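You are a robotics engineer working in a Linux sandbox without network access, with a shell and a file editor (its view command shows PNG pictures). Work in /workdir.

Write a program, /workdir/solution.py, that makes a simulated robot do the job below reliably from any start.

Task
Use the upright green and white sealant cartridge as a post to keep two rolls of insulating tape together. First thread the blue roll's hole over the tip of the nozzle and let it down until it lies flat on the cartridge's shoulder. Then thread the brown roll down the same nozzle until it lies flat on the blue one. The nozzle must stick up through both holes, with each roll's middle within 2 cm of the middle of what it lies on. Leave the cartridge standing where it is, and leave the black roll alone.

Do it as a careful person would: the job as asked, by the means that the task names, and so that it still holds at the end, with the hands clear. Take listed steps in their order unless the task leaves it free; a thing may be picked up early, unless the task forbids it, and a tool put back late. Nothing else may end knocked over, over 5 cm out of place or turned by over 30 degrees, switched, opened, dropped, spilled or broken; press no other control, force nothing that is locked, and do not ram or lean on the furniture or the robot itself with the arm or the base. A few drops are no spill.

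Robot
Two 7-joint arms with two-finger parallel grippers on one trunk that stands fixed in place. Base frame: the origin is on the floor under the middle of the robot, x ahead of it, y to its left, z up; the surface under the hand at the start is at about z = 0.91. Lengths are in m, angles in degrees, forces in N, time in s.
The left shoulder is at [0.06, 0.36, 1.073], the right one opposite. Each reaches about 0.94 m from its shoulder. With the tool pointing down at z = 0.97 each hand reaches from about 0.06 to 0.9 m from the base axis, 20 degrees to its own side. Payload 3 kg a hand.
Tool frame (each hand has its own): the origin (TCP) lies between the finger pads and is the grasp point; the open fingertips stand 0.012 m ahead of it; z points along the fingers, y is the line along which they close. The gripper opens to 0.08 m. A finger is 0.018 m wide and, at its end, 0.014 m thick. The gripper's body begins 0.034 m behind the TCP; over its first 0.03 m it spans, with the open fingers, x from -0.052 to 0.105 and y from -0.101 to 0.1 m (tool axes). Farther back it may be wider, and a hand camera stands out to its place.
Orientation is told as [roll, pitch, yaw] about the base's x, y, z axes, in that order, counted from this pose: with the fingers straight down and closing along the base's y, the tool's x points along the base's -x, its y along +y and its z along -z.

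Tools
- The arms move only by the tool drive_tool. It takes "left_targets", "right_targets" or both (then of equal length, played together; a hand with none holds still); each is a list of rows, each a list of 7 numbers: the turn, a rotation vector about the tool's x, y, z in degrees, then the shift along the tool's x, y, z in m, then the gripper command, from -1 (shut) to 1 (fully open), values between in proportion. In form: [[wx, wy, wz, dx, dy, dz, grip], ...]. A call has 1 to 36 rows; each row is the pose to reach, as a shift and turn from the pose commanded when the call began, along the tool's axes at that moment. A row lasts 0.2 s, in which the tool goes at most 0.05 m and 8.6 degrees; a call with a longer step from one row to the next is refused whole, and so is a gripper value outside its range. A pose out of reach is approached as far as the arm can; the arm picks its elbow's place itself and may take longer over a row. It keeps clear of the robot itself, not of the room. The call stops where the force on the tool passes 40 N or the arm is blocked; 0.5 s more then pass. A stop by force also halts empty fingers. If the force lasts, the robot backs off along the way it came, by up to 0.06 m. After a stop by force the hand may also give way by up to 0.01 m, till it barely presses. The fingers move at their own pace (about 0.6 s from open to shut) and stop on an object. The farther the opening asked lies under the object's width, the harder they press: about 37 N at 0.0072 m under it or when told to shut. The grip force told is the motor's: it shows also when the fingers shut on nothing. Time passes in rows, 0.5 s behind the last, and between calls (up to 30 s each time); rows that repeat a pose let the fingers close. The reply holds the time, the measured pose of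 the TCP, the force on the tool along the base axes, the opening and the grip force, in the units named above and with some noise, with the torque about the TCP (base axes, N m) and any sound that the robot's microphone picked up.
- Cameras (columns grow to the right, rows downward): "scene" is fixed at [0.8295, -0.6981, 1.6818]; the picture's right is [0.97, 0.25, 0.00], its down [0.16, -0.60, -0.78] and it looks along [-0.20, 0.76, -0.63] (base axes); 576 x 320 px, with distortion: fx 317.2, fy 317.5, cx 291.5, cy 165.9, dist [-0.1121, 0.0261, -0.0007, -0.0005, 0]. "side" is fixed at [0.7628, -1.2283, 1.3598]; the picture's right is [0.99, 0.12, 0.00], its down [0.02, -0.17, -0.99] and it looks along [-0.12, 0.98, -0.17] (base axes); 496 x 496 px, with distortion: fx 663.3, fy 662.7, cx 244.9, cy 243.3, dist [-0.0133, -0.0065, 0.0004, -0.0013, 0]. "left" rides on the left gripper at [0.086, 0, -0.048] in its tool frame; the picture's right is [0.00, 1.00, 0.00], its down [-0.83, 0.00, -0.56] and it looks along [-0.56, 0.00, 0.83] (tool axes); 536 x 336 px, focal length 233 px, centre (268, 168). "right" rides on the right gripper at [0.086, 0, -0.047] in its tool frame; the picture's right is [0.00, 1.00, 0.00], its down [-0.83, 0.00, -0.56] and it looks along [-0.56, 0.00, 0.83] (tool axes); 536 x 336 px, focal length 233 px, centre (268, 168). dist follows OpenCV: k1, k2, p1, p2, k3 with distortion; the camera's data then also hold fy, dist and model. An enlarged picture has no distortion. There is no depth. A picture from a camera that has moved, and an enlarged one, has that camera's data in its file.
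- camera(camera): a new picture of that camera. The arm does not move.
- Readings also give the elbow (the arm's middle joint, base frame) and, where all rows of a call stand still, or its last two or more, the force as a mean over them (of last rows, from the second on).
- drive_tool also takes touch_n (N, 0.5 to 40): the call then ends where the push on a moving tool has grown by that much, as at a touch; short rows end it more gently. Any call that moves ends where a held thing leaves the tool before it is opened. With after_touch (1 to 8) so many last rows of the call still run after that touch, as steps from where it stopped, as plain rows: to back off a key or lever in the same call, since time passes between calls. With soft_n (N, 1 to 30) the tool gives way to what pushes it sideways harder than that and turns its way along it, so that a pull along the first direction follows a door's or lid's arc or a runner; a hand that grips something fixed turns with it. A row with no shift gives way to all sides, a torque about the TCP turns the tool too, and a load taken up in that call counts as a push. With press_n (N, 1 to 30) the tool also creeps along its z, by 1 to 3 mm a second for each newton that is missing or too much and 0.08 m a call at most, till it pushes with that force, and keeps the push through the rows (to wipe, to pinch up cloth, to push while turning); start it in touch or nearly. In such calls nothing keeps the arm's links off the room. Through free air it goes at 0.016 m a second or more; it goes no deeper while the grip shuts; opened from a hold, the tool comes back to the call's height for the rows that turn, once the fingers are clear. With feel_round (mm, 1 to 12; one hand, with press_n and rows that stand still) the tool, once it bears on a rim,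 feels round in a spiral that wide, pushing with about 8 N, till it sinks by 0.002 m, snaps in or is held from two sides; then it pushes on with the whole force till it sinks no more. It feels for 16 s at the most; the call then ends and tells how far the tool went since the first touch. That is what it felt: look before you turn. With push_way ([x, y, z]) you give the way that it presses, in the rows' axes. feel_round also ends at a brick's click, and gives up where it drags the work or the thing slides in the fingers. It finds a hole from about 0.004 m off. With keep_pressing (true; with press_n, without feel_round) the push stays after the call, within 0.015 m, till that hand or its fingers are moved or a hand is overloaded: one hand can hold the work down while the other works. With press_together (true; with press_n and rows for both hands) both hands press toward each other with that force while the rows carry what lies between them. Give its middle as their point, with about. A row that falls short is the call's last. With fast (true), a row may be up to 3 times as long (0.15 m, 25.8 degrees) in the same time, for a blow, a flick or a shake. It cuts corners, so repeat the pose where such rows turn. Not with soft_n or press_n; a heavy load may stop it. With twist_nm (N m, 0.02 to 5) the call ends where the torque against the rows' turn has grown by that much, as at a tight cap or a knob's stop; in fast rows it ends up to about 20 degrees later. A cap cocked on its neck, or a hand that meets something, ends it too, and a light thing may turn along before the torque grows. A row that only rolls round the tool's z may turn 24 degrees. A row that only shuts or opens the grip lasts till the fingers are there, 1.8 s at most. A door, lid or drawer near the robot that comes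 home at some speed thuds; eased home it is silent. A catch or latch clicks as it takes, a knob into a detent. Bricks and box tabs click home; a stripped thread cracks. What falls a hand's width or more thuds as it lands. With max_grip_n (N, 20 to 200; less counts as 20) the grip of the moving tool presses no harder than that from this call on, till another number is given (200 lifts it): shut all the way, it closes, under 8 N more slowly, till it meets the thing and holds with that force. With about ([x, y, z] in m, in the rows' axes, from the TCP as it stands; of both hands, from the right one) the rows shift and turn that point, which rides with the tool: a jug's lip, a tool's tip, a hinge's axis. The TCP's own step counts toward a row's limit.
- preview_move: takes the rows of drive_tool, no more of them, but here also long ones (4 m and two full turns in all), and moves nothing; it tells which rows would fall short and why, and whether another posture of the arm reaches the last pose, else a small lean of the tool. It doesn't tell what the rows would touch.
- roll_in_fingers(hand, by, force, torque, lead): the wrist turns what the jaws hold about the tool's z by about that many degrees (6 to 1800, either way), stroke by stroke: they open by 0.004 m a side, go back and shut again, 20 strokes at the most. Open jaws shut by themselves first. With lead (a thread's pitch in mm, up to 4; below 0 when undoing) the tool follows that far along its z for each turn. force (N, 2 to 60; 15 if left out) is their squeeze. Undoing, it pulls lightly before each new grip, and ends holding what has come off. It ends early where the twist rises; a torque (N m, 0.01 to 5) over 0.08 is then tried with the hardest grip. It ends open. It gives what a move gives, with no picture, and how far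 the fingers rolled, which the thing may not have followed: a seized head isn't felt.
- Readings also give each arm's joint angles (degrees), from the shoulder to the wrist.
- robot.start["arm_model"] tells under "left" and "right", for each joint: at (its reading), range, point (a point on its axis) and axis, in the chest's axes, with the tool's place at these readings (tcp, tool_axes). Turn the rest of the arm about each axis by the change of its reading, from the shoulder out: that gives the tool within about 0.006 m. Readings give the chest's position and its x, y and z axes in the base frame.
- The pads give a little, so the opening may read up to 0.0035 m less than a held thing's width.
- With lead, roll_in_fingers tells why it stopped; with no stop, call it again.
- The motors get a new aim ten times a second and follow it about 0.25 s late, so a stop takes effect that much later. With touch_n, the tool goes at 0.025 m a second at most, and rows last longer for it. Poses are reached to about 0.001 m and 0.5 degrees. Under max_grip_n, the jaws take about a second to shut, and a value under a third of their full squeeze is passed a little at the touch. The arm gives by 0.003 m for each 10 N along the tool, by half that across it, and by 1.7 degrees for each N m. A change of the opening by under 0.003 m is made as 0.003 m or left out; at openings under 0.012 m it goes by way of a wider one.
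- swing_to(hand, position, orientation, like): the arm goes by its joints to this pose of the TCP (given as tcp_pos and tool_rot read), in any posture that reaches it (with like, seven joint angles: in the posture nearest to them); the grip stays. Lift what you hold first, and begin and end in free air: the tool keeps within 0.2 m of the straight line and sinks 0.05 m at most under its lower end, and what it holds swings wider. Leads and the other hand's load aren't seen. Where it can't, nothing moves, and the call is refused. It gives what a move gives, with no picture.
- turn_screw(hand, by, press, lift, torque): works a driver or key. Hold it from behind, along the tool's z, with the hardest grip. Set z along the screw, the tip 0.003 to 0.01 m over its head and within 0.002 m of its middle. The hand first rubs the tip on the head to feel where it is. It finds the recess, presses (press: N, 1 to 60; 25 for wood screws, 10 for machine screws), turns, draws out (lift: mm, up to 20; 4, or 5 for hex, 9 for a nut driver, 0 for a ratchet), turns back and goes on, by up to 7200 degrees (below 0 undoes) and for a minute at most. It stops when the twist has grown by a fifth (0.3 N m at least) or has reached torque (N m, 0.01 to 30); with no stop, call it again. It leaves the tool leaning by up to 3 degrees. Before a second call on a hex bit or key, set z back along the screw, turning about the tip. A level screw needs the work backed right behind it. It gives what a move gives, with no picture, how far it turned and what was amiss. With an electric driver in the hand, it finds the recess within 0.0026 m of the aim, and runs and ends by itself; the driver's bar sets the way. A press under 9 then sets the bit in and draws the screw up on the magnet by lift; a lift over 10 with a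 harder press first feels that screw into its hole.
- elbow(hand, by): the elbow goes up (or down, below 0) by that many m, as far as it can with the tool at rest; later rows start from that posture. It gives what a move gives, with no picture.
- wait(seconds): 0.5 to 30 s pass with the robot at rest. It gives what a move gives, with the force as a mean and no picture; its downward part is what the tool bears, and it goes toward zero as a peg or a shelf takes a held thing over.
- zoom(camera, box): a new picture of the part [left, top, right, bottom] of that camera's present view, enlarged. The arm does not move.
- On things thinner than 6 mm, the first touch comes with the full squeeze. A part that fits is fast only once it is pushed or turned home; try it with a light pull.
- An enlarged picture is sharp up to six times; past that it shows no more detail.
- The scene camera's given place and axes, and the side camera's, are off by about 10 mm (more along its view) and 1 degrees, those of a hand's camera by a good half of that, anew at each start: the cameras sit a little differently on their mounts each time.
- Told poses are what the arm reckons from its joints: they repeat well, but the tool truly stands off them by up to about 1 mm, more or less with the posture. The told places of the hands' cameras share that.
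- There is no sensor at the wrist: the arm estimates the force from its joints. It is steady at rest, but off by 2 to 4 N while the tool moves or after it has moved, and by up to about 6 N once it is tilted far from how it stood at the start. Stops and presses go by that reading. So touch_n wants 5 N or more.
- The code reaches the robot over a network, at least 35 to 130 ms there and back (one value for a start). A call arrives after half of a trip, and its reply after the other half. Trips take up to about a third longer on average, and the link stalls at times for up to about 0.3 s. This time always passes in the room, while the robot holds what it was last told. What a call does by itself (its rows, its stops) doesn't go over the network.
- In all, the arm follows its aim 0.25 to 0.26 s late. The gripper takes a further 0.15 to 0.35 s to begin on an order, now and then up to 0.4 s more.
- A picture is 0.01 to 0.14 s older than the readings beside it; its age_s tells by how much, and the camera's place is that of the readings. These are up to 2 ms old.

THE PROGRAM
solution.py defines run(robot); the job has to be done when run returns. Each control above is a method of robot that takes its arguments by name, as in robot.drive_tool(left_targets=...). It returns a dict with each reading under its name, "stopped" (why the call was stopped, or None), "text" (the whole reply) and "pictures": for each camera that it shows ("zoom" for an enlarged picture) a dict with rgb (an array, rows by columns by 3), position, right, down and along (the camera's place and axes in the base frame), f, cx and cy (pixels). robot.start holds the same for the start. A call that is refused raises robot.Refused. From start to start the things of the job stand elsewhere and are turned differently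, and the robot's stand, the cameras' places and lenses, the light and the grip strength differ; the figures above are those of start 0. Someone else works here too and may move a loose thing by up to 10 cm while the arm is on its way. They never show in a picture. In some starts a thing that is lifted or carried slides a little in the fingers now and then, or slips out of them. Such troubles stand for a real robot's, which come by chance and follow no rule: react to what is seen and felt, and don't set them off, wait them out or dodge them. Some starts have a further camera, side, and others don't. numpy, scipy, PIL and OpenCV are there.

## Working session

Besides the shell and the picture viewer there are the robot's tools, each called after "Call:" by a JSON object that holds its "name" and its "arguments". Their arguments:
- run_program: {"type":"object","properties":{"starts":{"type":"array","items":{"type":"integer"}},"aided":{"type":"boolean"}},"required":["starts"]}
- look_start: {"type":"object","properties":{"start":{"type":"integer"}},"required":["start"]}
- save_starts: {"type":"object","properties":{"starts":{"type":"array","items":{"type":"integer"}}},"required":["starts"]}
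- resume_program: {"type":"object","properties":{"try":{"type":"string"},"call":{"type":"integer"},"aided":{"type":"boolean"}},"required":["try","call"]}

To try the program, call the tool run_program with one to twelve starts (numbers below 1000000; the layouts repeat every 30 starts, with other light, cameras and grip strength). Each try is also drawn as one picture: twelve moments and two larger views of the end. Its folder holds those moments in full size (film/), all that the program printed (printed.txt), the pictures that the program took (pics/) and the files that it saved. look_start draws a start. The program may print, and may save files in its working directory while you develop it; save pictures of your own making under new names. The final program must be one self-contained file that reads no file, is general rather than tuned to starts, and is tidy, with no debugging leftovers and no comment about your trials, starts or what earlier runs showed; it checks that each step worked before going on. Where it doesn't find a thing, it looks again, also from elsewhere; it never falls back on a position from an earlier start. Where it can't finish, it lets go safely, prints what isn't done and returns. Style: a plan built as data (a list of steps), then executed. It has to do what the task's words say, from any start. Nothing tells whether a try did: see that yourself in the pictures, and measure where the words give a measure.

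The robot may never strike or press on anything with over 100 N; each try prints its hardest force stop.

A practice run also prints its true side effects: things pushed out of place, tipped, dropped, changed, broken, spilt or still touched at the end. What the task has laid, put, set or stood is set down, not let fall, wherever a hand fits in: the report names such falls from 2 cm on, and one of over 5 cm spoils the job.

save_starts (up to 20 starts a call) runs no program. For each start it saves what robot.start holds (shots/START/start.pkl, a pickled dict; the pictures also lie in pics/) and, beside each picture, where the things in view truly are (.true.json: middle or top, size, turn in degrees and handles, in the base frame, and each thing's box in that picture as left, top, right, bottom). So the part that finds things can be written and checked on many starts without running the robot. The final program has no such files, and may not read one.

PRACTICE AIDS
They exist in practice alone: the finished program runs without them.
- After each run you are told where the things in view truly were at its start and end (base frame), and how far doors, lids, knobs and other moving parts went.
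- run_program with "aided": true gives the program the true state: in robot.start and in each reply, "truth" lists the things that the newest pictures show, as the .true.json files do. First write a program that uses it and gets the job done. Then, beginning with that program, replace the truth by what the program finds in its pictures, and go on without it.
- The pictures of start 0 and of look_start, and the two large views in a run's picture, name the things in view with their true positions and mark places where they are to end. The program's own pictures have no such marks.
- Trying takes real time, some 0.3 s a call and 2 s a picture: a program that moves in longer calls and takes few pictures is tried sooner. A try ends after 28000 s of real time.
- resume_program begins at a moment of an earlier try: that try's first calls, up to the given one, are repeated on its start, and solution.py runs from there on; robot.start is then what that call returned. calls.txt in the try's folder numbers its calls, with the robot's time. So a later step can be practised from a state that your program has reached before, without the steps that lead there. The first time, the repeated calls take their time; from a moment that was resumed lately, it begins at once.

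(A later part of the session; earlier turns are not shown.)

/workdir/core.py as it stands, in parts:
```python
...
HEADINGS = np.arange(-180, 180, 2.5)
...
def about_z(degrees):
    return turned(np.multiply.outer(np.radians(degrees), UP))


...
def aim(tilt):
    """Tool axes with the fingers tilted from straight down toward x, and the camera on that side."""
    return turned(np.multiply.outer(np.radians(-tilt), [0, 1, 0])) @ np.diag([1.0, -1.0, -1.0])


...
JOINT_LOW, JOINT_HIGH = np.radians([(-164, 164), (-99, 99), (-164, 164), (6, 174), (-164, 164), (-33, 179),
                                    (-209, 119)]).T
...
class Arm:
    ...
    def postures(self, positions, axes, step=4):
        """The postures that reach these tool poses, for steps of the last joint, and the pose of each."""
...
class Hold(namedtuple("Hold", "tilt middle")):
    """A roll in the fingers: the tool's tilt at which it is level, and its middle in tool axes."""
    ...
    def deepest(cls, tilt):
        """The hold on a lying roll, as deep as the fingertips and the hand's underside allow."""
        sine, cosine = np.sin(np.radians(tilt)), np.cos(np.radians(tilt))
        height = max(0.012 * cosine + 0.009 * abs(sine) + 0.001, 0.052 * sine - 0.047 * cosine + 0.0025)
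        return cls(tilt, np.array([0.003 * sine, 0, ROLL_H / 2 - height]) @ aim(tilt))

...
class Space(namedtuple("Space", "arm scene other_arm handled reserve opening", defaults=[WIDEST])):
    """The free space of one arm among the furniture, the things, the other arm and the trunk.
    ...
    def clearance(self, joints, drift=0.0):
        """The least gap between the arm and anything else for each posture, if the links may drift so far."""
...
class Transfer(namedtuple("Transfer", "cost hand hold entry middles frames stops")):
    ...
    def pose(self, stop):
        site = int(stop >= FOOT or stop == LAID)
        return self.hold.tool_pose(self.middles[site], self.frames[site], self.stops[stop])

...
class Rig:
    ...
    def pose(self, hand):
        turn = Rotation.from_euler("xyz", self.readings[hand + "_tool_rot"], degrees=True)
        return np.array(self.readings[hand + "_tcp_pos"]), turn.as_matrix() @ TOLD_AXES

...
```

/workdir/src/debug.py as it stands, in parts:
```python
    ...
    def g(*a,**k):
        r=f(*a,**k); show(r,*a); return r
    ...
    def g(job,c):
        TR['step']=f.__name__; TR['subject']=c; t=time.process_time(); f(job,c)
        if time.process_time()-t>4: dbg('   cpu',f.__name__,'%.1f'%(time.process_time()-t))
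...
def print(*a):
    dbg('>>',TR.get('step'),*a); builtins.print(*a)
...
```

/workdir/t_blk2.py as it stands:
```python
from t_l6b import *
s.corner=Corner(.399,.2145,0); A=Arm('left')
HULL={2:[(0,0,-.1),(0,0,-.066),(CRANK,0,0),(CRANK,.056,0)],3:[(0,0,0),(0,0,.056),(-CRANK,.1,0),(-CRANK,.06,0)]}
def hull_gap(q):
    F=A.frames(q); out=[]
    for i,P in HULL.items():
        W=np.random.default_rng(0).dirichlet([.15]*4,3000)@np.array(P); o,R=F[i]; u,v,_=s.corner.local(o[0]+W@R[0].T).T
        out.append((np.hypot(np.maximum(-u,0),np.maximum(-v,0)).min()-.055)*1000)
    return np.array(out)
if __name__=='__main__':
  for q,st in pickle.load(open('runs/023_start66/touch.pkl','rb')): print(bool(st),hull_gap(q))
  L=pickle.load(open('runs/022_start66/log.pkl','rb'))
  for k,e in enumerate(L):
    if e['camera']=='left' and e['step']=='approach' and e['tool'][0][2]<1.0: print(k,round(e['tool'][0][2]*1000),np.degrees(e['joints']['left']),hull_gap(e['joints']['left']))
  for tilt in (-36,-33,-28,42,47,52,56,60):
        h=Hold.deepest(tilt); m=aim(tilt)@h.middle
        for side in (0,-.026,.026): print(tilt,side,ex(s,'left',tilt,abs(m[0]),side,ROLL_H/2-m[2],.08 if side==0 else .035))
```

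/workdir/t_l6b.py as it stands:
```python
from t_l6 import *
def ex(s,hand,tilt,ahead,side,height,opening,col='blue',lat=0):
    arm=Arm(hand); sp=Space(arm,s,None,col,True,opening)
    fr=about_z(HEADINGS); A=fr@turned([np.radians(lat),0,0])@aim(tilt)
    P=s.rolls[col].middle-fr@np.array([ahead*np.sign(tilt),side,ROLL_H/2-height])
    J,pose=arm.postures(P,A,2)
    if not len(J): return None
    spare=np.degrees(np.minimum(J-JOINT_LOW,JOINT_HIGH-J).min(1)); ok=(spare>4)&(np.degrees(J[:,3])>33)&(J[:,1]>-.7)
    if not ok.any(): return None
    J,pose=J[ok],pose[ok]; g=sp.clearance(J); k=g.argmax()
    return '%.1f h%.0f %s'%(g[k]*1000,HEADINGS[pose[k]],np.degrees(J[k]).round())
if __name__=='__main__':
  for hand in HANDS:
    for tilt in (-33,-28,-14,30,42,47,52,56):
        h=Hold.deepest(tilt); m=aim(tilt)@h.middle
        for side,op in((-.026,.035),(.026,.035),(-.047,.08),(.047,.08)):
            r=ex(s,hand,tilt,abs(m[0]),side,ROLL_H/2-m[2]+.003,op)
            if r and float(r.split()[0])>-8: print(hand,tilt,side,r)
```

```bash
cd /workdir && export OMP_NUM_THREADS=1 && cat > t_l6c.py <<'E'
from t_blk2 import *
def table(tilt,side,op):
    h=Hold.deepest(tilt); m=aim(tilt)@h.middle; fr=about_z(HEADINGS); R=fr@aim(tilt)
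    P=s.rolls['blue'].middle-fr@np.array([m[0],side,m[2]]); J,pose=A.postures(P,R,1)
    spare=np.degrees(np.minimum(J-JOINT_LOW,JOINT_HIGH-J).min(1)); ok=(spare>3)&(np.degrees(J[:,3])>33)&(J[:,1]>-.7); J,pose=J[ok],pose[ok]
    if not len(J): return
    sp=Space(A,s,None,'blue',True,op); g=sp.clearance(J); ga=sp.clearance(J,.1)+.1
    sc=np.minimum(ga,np.where(g>.002,1,g))
    for k in np.argsort(-sc)[:1]: print(tilt,side,'all %.1f arm %.1f'%(g[k]*1000,ga[k]*1000),HEADINGS[pose[k]],np.degrees(J[k]).round(),hull_gap(J[k]))
for tilt in(-33,-28,-20,15,24,30,36,42):
    for side in(0,-.026,.026,-.047,.047): table(tilt,side,.08 if abs(side)!=.026 else .04)
for q in ([51.2,82.8,-77.1,54,102.1,61.6,-52.1],[48.1,83.5,-76.9,50.3,101.7,61.4,-50.9],[48,83.2,-76.7,49.5,101,61.2,-50.9]): print(hull_gap(np.radians(q)),Space(A,s,None,'blue',True).clearance(np.radians(q),.1)*1000+100)
E
python3 t_l6c.py
```

```text
-33 0 all 3.6 arm 4.2 132.5 [ 47.  92. -93.  49. 119.  70. -54.] [13.6  8. ]
-33 -0.026 all 3.6 arm 7.6 122.5 [  50.   96. -100.   55.  130.   80.  -63.] [22.8 24.1]
-33 0.026 all 3.0 arm 3.0 147.5 [ 48.  94. -96.  50. 117.  65. -39.] [14.5 10.8]
-33 -0.047 all 3.6 arm 5.5 117.5 [  54.   95. -100.   61.  130.   84.  -69.] [43.5 44.8]
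-33 0.047 all 1.7 arm 2.2 157.5 [ 49.  90. -88.  53. 105.  59. -31.] [25.2 16.3]
-28 0 all -7.0 arm -7.0 140.0 [ 45.  90. -92.  44. 110.  69. -42.] [ 5.  -1.8]
-28 -0.026 all -0.1 arm -0.1 122.5 [ 47.  92. -96.  48. 119.  79. -60.] [9.3 7. ]
-28 0.026 all -7.3 arm -7.3 155.0 [ 46.  92. -94.  45. 107.  66. -27.] [5.7 0.9]
-28 -0.047 all 7.9 arm 7.9 110.0 [ 49.  93. -99.  53. 124.  87. -73.] [18.3 18.7]
-28 0.047 all -1.7 arm -1.7 162.5 [ 47.  93. -95.  48. 105.  65. -21.] [10.4  5.9]
-20 -0.047 all -10.8 arm -10.8 112.5 [ 44.  88. -93.  41. 109.  85. -65.] [-1.4 -7. ]
-20 0.047 all -17.2 arm -17.2 -175.0 [  43.   94. -104.   41.  101.   76.    9.] [-7.5 -8.4]
24 0 all -20.3 arm -20.3 -27.5 [  42.   94. -104.   38.  113.   73. -203.] [-10.8 -15.5]
24 -0.026 all -16.5 arm -16.5 -15.0 [  43.   94. -102.   40.  106.   71. -192.] [ -7.2 -11. ]
24 0.026 all -38.9 arm -38.9 -30.0 [  42.   75.  -53.   42.   62.   57. -205.] [  6.3 -27.7]
24 -0.047 all -7.5 arm -7.5 -10.0 [  45.   92.  -96.   45.  100.   69. -190.] [ 1.8 -2.5]
24 0.047 all -0.6 arm -0.6 -70.0 [ 47.  89. -94.  48. 115.  85. 109.] [10.5  7.1]
30 0 all -30.6 arm -30.6 -22.5 [  44.   72.  -50.   51.   61.   45. -203.] [ 20.1 -16.6]
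30 -0.026 all -14.3 arm -14.3 -20.0 [  47.   78.  -65.   51.   76.   51. -204.] [20.2 -6.7]
30 0.026 all 3.3 arm 3.3 -60.0 [ 48.  92. -96.  50. 122.  79. 116.] [12.6  9.8]
30 -0.047 all 0.7 arm 0.7 -20.0 [  48.   94.  -96.   50.  109.   65. -205.] [13.6 10.2]
30 0.047 all 9.1 arm 9.1 -67.5 [  51.   96. -103.   57.  131.   88.  109.] [24.  27.5]
36 0 all -11.9 arm -11.9 -55.0 [ 46.  89. -87.  49. 119.  71. 116.] [ 8.6 -3.7]
36 -0.026 all -20.4 arm -20.4 -17.5 [  46.   69.  -48.   59.   63.   35. -204.] [ 29. -11.]
36 0.026 all 3.0 arm 3.0 -55.0 [ 53.  89. -88.  58. 120.  72. 114.] [45.2 36.5]
36 -0.047 all -7.0 arm -7.0 -15.0 [  49.   74.  -58.   59.   74.   39. -205.] [35.3  2.3]
36 0.047 all 4.7 arm 4.7 -60.0 [ 56.  95. -97.  64. 131.  81. 111.] [56.9 55.8]
42 0 all -9.8 arm -9.8 -45.0 [ 50.  78. -67.  58. 105.  53. 115.] [37.4 11. ]
42 -0.026 all -20.0 arm -20.0 12.5 [  45.   63.  -37.   67.    7.   24. -138.] [ 36.8 -10.9]
42 0.026 all -1.6 arm -1.6 -47.5 [ 53.  74. -63.  63. 103.  52. 111.] [54.9 25. ]
42 -0.047 all -9.3 arm -9.3 20.0 [  48.   61.  -40.   71.    4.   27. -129.] [47.8  0.7]
42 0.047 all -1.6 arm -1.6 -55.0 [ 59.  85. -83.  68. 123.  68. 107.] [82.5 67.9]
[38.1 21.9] -14.882160644638745
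[22.1  4.9] -4.775205303635715
[21.7  4.6] -8.681027482762346
```

```bash
cd /workdir && ls && wc -l src/*.py solution.py
```

```text
b2.sh
build.py
core.py
core2.py
core_old.py
dbg.sh
feas.py
kin.py
ly.pkl
mont.py
old
pics
room0.py
rooms0.pkl
rooms1.pkl
runs
shots
show.py
solution.py
src
start0
t_28.py
t_ball.py
t_blk.py
t_blk2.py
t_calib.py
t_cart.py
t_cd.py
t_col.py
t_cor.py
t_depth.py
t_draw.py
t_find.py
t_fol.py
t_fold.py
t_fp.py
t_hard.py
t_hard2.py
t_hold.py
t_l6.py
t_l6b.py
t_l6c.py
t_ly.py
t_m2.py
t_mount.py
t_mv.py
t_noz.py
t_pad.py
t_pass.py
t_plan.py
t_post.py
t_r10.py
t_r11.py
t_r12.py
t_r13.py
t_r2.py
t_r3.py
t_r4.py
t_r5.py
t_r6.py
t_r7.py
t_r8.py
t_r9.py
t_radii.py
t_relay.py
t_rolls.py
t_rt.py
t_search.py
t_v2.py
t_wall.py
tab.py
tl.py
util.py
v
vis.py
    83 src/debug.py
    13 src/exp1.py
   130 src/p0_head.py
   122 src/p1_arm.py
   422 src/p2_plan.py
   410 src/p3_vision.py
    97 src/p4_rig.py
   351 src/p5_job.py
    56 src/probe.py
    36 src/probe2.py
  1617 solution.py
  3337 total
```

```bash
cd /workdir && cat src/p0_head.py src/p1_arm.py
```

```text
"""Threads the blue and then the brown roll of tape onto the nozzle of the sealant cartridge.

A roll is taken across its rim with the hand tilted, so that the nozzle passes in front of the hand's
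body and the hand's camera looks down through the roll's hole. Lengths are in m.
"""
from collections import Counter, defaultdict, namedtuple
from itertools import product
from operator import attrgetter

import cv2
import numpy as np
from scipy.ndimage import maximum_filter, maximum_filter1d, uniform_filter1d
from scipy.spatial.distance import cdist
from scipy.spatial.transform import Rotation

HANDS = ("right", "left")
UP = np.array([0.0, 0.0, 1.0])
HEADINGS = np.arange(-180, 180, 2.5)

# The furniture: a counter between a tall panel, a back wall and a dish tray.
COUNTER_Z, COUNTER_DEPTH, PANEL_THICKNESS, PANEL_SEAM = 0.91, 0.605, 0.03, 0.001
TRAY_FROM_PANEL, TRAY_FRONT, TRAY_BACK, TRAY_Z = 0.445, 0.02, 0.505, 0.945

# The things: a roll of tape, and the cartridge with the heights at which its print changes colour.
ROLL_R, RIM_R, CORE_R, HOLE_R, ROLL_H = 0.034, 0.0333, 0.019, 0.0185, 0.019
TUBE_R, NOZZLE_R = 0.024, 0.008
SHOULDER_Z, NOZZLE_FOOT_Z, TIP_Z = COUNTER_Z + np.array([0.2165, 0.23, 0.283])
LABEL_Z = COUNTER_Z + np.array([0.007, 0.027, 0.083, 0.2065])


def unit(vectors):
    return vectors / np.maximum(np.linalg.norm(vectors, axis=-1, keepdims=True), 1e-12)


def dot(a, b):
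    return (a * b).sum(-1, keepdims=True)


def turned(rotvec):
    return Rotation.from_rotvec(rotvec).as_matrix()


def circle(count):
    angle = (np.arange(count) + 0.5) * 2 * np.pi / count
    return np.stack([np.cos(angle), np.sin(angle), 0 * angle], -1)


def about_z(degrees):
    return turned(np.multiply.outer(np.radians(degrees), UP))


def tipped(old, new):
    """The least turn that takes one direction to another."""
    axis = np.cross(old, new)
    return turned(unit(axis) * np.arctan2(np.linalg.norm(axis, axis=-1, keepdims=True), dot(old, new)))


def aim(tilt):
    """Tool axes with the fingers tilted from straight down toward x, and the camera on that side."""
    return turned(np.multiply.outer(np.radians(-tilt), [0, 1, 0])) @ np.diag([1.0, -1.0, -1.0])


def apart(a, b):
    """The level distance between points."""
    return np.linalg.norm(a[..., :2] - b[..., :2], axis=-1)


def half_height(up):
    """How far a roll with this axis reaches above and below its middle."""
    return ROLL_R * np.linalg.norm(up[..., :2], axis=-1) + ROLL_H / 2 * np.abs(up[..., 2])


class Roll(namedtuple("Roll", "middle up")):
    """A roll's middle and the direction of its axis."""

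    def tilt(self):
        return np.degrees(np.arccos(min(abs(self.up[2]), 1)))

    def on_post(self):
        return self.middle[2] > LABEL_Z[2]

    def frames(self):
        """The roll's axes for every heading from which a hand may come, over either face."""
        flipped = np.diag([1.0, -1.0, -1.0])
        return tipped(UP, self.up) @ np.concatenate([about_z(HEADINGS), about_z(HEADINGS) @ flipped])


class Corner:
    """The counter's front corner at the tall panel: u runs to the back wall, v into the panel."""

    def __init__(self, x, y, yaw):
        self.pose = np.array([x, y, yaw])
        self.origin = np.array([x, y, 0.0])
        self.axes = turned([0, 0, yaw])

    def local(self, points):
        return (points - self.origin) @ self.axes

    def place(self, u, v, z=COUNTER_Z):
        return self.origin + np.stack(np.broadcast_arrays(u, v, z), -1) @ self.axes.T


class Scene:
    """What is known of the room: the corner, the cartridge's foot, the loose rolls and the threaded ones."""

    def __init__(self):
        self.corner = None
        self.cartridge = None
        self.rolls = {}
        self.threaded = {}

    def seat(self, wall_gap=0.0):
        """Where the middle of the next roll is to lie: on the cartridge's axis, as far as the walls allow."""
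        u, v, _ = self.corner.local(self.cartridge)
        u -= np.clip(u + ROLL_R + wall_gap - COUNTER_DEPTH, 0, 0.005 + wall_gap)
        v -= np.clip(v + ROLL_R + wall_gap, 0, 0.005 + wall_gap)
        return self.corner.place(u, v, SHOULDER_Z + (len(self.threaded) + 0.5) * ROLL_H)

    def move_cartridge(self, xy):
        shift = np.append(xy - self.cartridge[:2], 0)
        self.cartridge = self.cartridge + shift
        self.threaded = {colour: Roll(middle + shift, up) for colour, (middle, up) in self.threaded.items()}

    def room(self, middles, colour):
        """The gap that this roll would have at these middles to the other things, the walls and the tray."""
        u, v, _ = self.corner.local(middles).T
        others = [self.cartridge] + [roll.middle for name, roll in self.rolls.items() if name != colour]
        return np.min([COUNTER_DEPTH - u, -v, v + TRAY_FROM_PANEL]
                      + [apart(middles, other) - ROLL_R for other in others], 0) - ROLL_R


# ---------------------------------------------------------------------------------------------- the arms

UPPER_ARM, FOREARM, CRANK, WRIST, TOOL = 0.316, 0.384, 0.0825, 0.088, 0.207
RIGHT_SHOULDER = np.array([0.06, -0.36, 1.073])
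LINK_STEPS = [(0, 0, 0), (0, 0, -1), (0, UPPER_ARM, 1), (CRANK, 0, 1), (-CRANK, FOREARM, -1), (0, 0, 1),
              (WRIST, 0, 1)]
JOINT_SIGN, JOINT_ZERO = np.array([1, 1, 1, -1, 1, -1, 1]), np.radians([0, 0, 0, 0, 0, 180, 180])
JOINT_LOW, JOINT_HIGH = np.radians([(-164, 164), (-99, 99), (-164, 164), (6, 174), (-164, 164), (-33, 179),
                                    (-209, 119)]).T


def chain(start, end, radius, count):
    return [(*point, radius) for point in np.linspace(start, end, count)]


# Balls (x, y, z, radius) that cover the links, by the index of each link's frame, and the hand.
LINK_BALLS = {
    1: chain((0, 0, -0.075), (0, 0, 0.075), 0.066, 3) + chain((0, -0.08, 0.03), (0, -0.17, 0), 0.066, 3),
    2: chain((0, 0, -0.1), (0.02, 0.01, -0.05), 0.064, 2) + chain((CRANK, 0.02, 0), (CRANK, 0.06, 0), 0.064, 2),
    3: [(0, 0, 0.02, 0.064), (-0.06, 0.05, 0.01, 0.064)] + chain((0, 0, 0.06), (-CRANK, 0.1, 0), 0.062, 4),
    4: [(0, 0, -0.225, 0.066), (0, 0.04, -0.18, 0.058)] + chain((0, 0.075, -0.14), (0, 0.09, -0.05), 0.042, 4)
    + chain((0, 0.04, 0), (0, 0.082, 0), 0.06, 2),
    5: [(0, 0, 0.008, 0.06), (0.045, 0.02, 0.005, 0.06)] + chain((WRIST, 0.04, 0), (WRIST, -0.015, 0), 0.058, 3),
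}
BODY_BALLS = ([(0, 0, -0.135, 0.05), (0.05, 0, -0.088, 0.016), (0.092, 0, -0.07, 0.021)]
              + chain((0, -0.07, -0.125), (0, 0.07, -0.125), 0.03, 2)
              + chain((0, -0.078, -0.092), (0, 0.078, -0.092), 0.026, 7)
              + chain((0, -0.078, -0.064), (0, 0.078, -0.064), 0.026, 7)
              + chain((0, -0.081, -0.05), (0, 0.081, -0.05), 0.0195, 11))
UNDERSIDE_BALLS = [(-0.041, y, z, 0.0135) for y in (-0.007, 0.007) for z in (-0.056, -0.075)]
FINGER_BALLS = [(0, 0.007, 0.002, 0.0115), (0, 0.011, -0.012, 0.011), (0, 0.016, -0.026, 0.013)]
WIDEST, NARROW = 0.08, 2 * ROLL_R + 0.003
FIRST_FOREARM_BALL, FIRST_HAND_BALL = np.cumsum([len(balls) for balls in LINK_BALLS.values()])[[2, 4]]


class Arm:
    """The kinematics of one arm, for many postures at once. The left arm mirrors the right one."""

    def __init__(self, hand):
        self.hand = hand
        self.mirror = np.array([1, 1 if hand == "right" else -1, 1])
        self.shoulder = RIGHT_SHOULDER * self.mirror

    def frames(self, joints):
        """Origin and axes of the seven joints and of the tool."""
        angles = np.atleast_2d(joints) * JOINT_SIGN + JOINT_ZERO
        axes, origin = np.tile(np.eye(3), (len(angles), 1, 1)), RIGHT_SHOULDER
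        frames = []
        for angle, (across, along, twist) in zip(angles.T[..., None], LINK_STEPS):
            x, y, z = axes.transpose(2, 0, 1)
            if twist:
                y, z = twist * z, -twist * y
            origin = origin + across * x + along * z
            cosine, sine = np.cos(angle), np.sin(angle)
            axes = np.stack([cosine * x + sine * y, cosine * y - sine * x, z], -1)
            frames.append((origin * self.mirror, axes * self.mirror[:, None]))
        origin = origin + TOOL * axes[..., 2]
        return frames + [(origin * self.mirror, axes * self.mirror[:, None] * self.mirror)]

    def tool(self, joints):
        return self.frames(joints)[-1]

    def balls(self, joints, opening=WIDEST):
        """Middles and radii of the balls that cover the arm and the hand."""
        frames, middles, radii = self.frames(joints), [], []
        fingers = [(x, side * (y + opening / 2), z, r) for x, y, z, r in FINGER_BALLS for side in (-1, 1)]
        for index, balls in [*LINK_BALLS.items(), (7, BODY_BALLS + UNDERSIDE_BALLS + fingers)]:
            balls, (origin, axes) = np.array(balls), frames[index]
            middles.append(origin[:, None] + balls[:, :3] @ axes.transpose(0, 2, 1))
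            radii.append(balls[:, 3])
        return np.concatenate(middles, 1), np.concatenate(radii)

    def postures(self, positions, axes, step=4):
        """The postures that reach these tool poses, for steps of the last joint, and the pose of each."""
        positions = np.atleast_2d(positions) * self.mirror
        axes = axes.reshape(-1, 3, 3) * self.mirror[:, None] * self.mirror
        last = np.arange(JOINT_LOW[6], JOINT_HIGH[6], np.radians(step)) + JOINT_ZERO[6]
        pose = np.repeat(np.arange(len(positions)), len(last))
        t7 = np.tile(last, len(positions))[:, None]
        x7, y7, z7 = axes[pose].transpose(2, 0, 1)
        x6, y6, z6 = np.cos(t7) * x7 - np.sin(t7) * y7, -z7, np.sin(t7) * x7 + np.cos(t7) * y7
        span = RIGHT_SHOULDER - (positions[pose] - TOOL * z7 - WRIST * x6)
        upper, fore = np.hypot(UPPER_ARM, CRANK), np.hypot(FOREARM, CRANK)
        found = []
        with np.errstate(invalid="ignore", divide="ignore"):
            t4 = -(np.arctan(CRANK / UPPER_ARM) + np.arctan(CRANK / FOREARM)
                   + np.arccos((dot(span, span) - upper ** 2 - fore ** 2) / (2 * upper * fore)))
            c4, s4 = np.cos(t4), np.sin(t4)
            across, along = CRANK * (1 - c4) - UPPER_ARM * s4, CRANK * s4 - UPPER_ARM * c4 - FOREARM
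            for wrist in (1, -1):
                t6 = (np.arctan2(dot(span, x6), dot(span, y6))
                      + wrist * np.arccos(along / np.hypot(dot(span, x6), dot(span, y6))))
                x5, z5 = np.cos(t6) * x6 - np.sin(t6) * y6, np.sin(t6) * x6 + np.cos(t6) * y6
                t5 = np.arctan2(dot(span, z6) / across, dot(span, x5) / across)
                x4 = np.cos(t5) * x5 + np.sin(t5) * z6
                x3, z3 = c4 * x4 - s4 * z5, s4 * x4 + c4 * z5
                for flip in (1, -1):
                    t1, t2 = np.arctan2(flip * z3[:, 1:2], flip * z3[:, :1]), flip * np.arccos(z3[:, 2:])
                    x2 = np.hstack([np.cos(t1) * np.cos(t2), np.sin(t1) * np.cos(t2), -np.sin(t2)])
                    t3 = np.arctan2(dot(x3, np.hstack([-np.sin(t1), np.cos(t1), 0 * t1])), dot(x3, x2))
                    joints = (np.hstack([t1, t2, t3, t4, t5, t6, t7]) - JOINT_ZERO) * JOINT_SIGN
                    found.append(JOINT_LOW + (joints - JOINT_LOW) % (2 * np.pi))
            joints = np.concatenate(found)
            valid = (joints < JOINT_HIGH).all(1)
        return joints[valid], np.tile(pose, len(found))[valid]

    def follow(self, joints, position, axes, steps):
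        """The postures along a straight move of the tool with the least joint motion, and the miss at its end."""
        joints, path = np.atleast_2d(joints), []
        for left in [*range(steps, 0, -1), 1, 1]:
            *frames, (tcp, tool_axes) = self.frames(joints)
            turn = Rotation.from_matrix(axes @ tool_axes.transpose(0, 2, 1)).as_rotvec()
            error = np.concatenate([position - tcp, turn], 1)
            spin = np.stack([frame[..., 2] for _, frame in frames], 1) * JOINT_SIGN[:, None] * self.mirror[1]
            lever = tcp[:, None] - np.stack([origin for origin, _ in frames], 1)
            jacobian = np.concatenate([np.cross(spin, lever), spin], 2)
            damped = jacobian.transpose(0, 2, 1) @ jacobian + 1e-5 * np.eye(6)
            joints = joints + (jacobian @ np.linalg.solve(damped, error[..., None] / left))[..., 0]
            path.append(joints)
        return np.stack(path[:steps - 1] + path[-1:], 1), np.linalg.norm(error[:, :3], axis=1)
```

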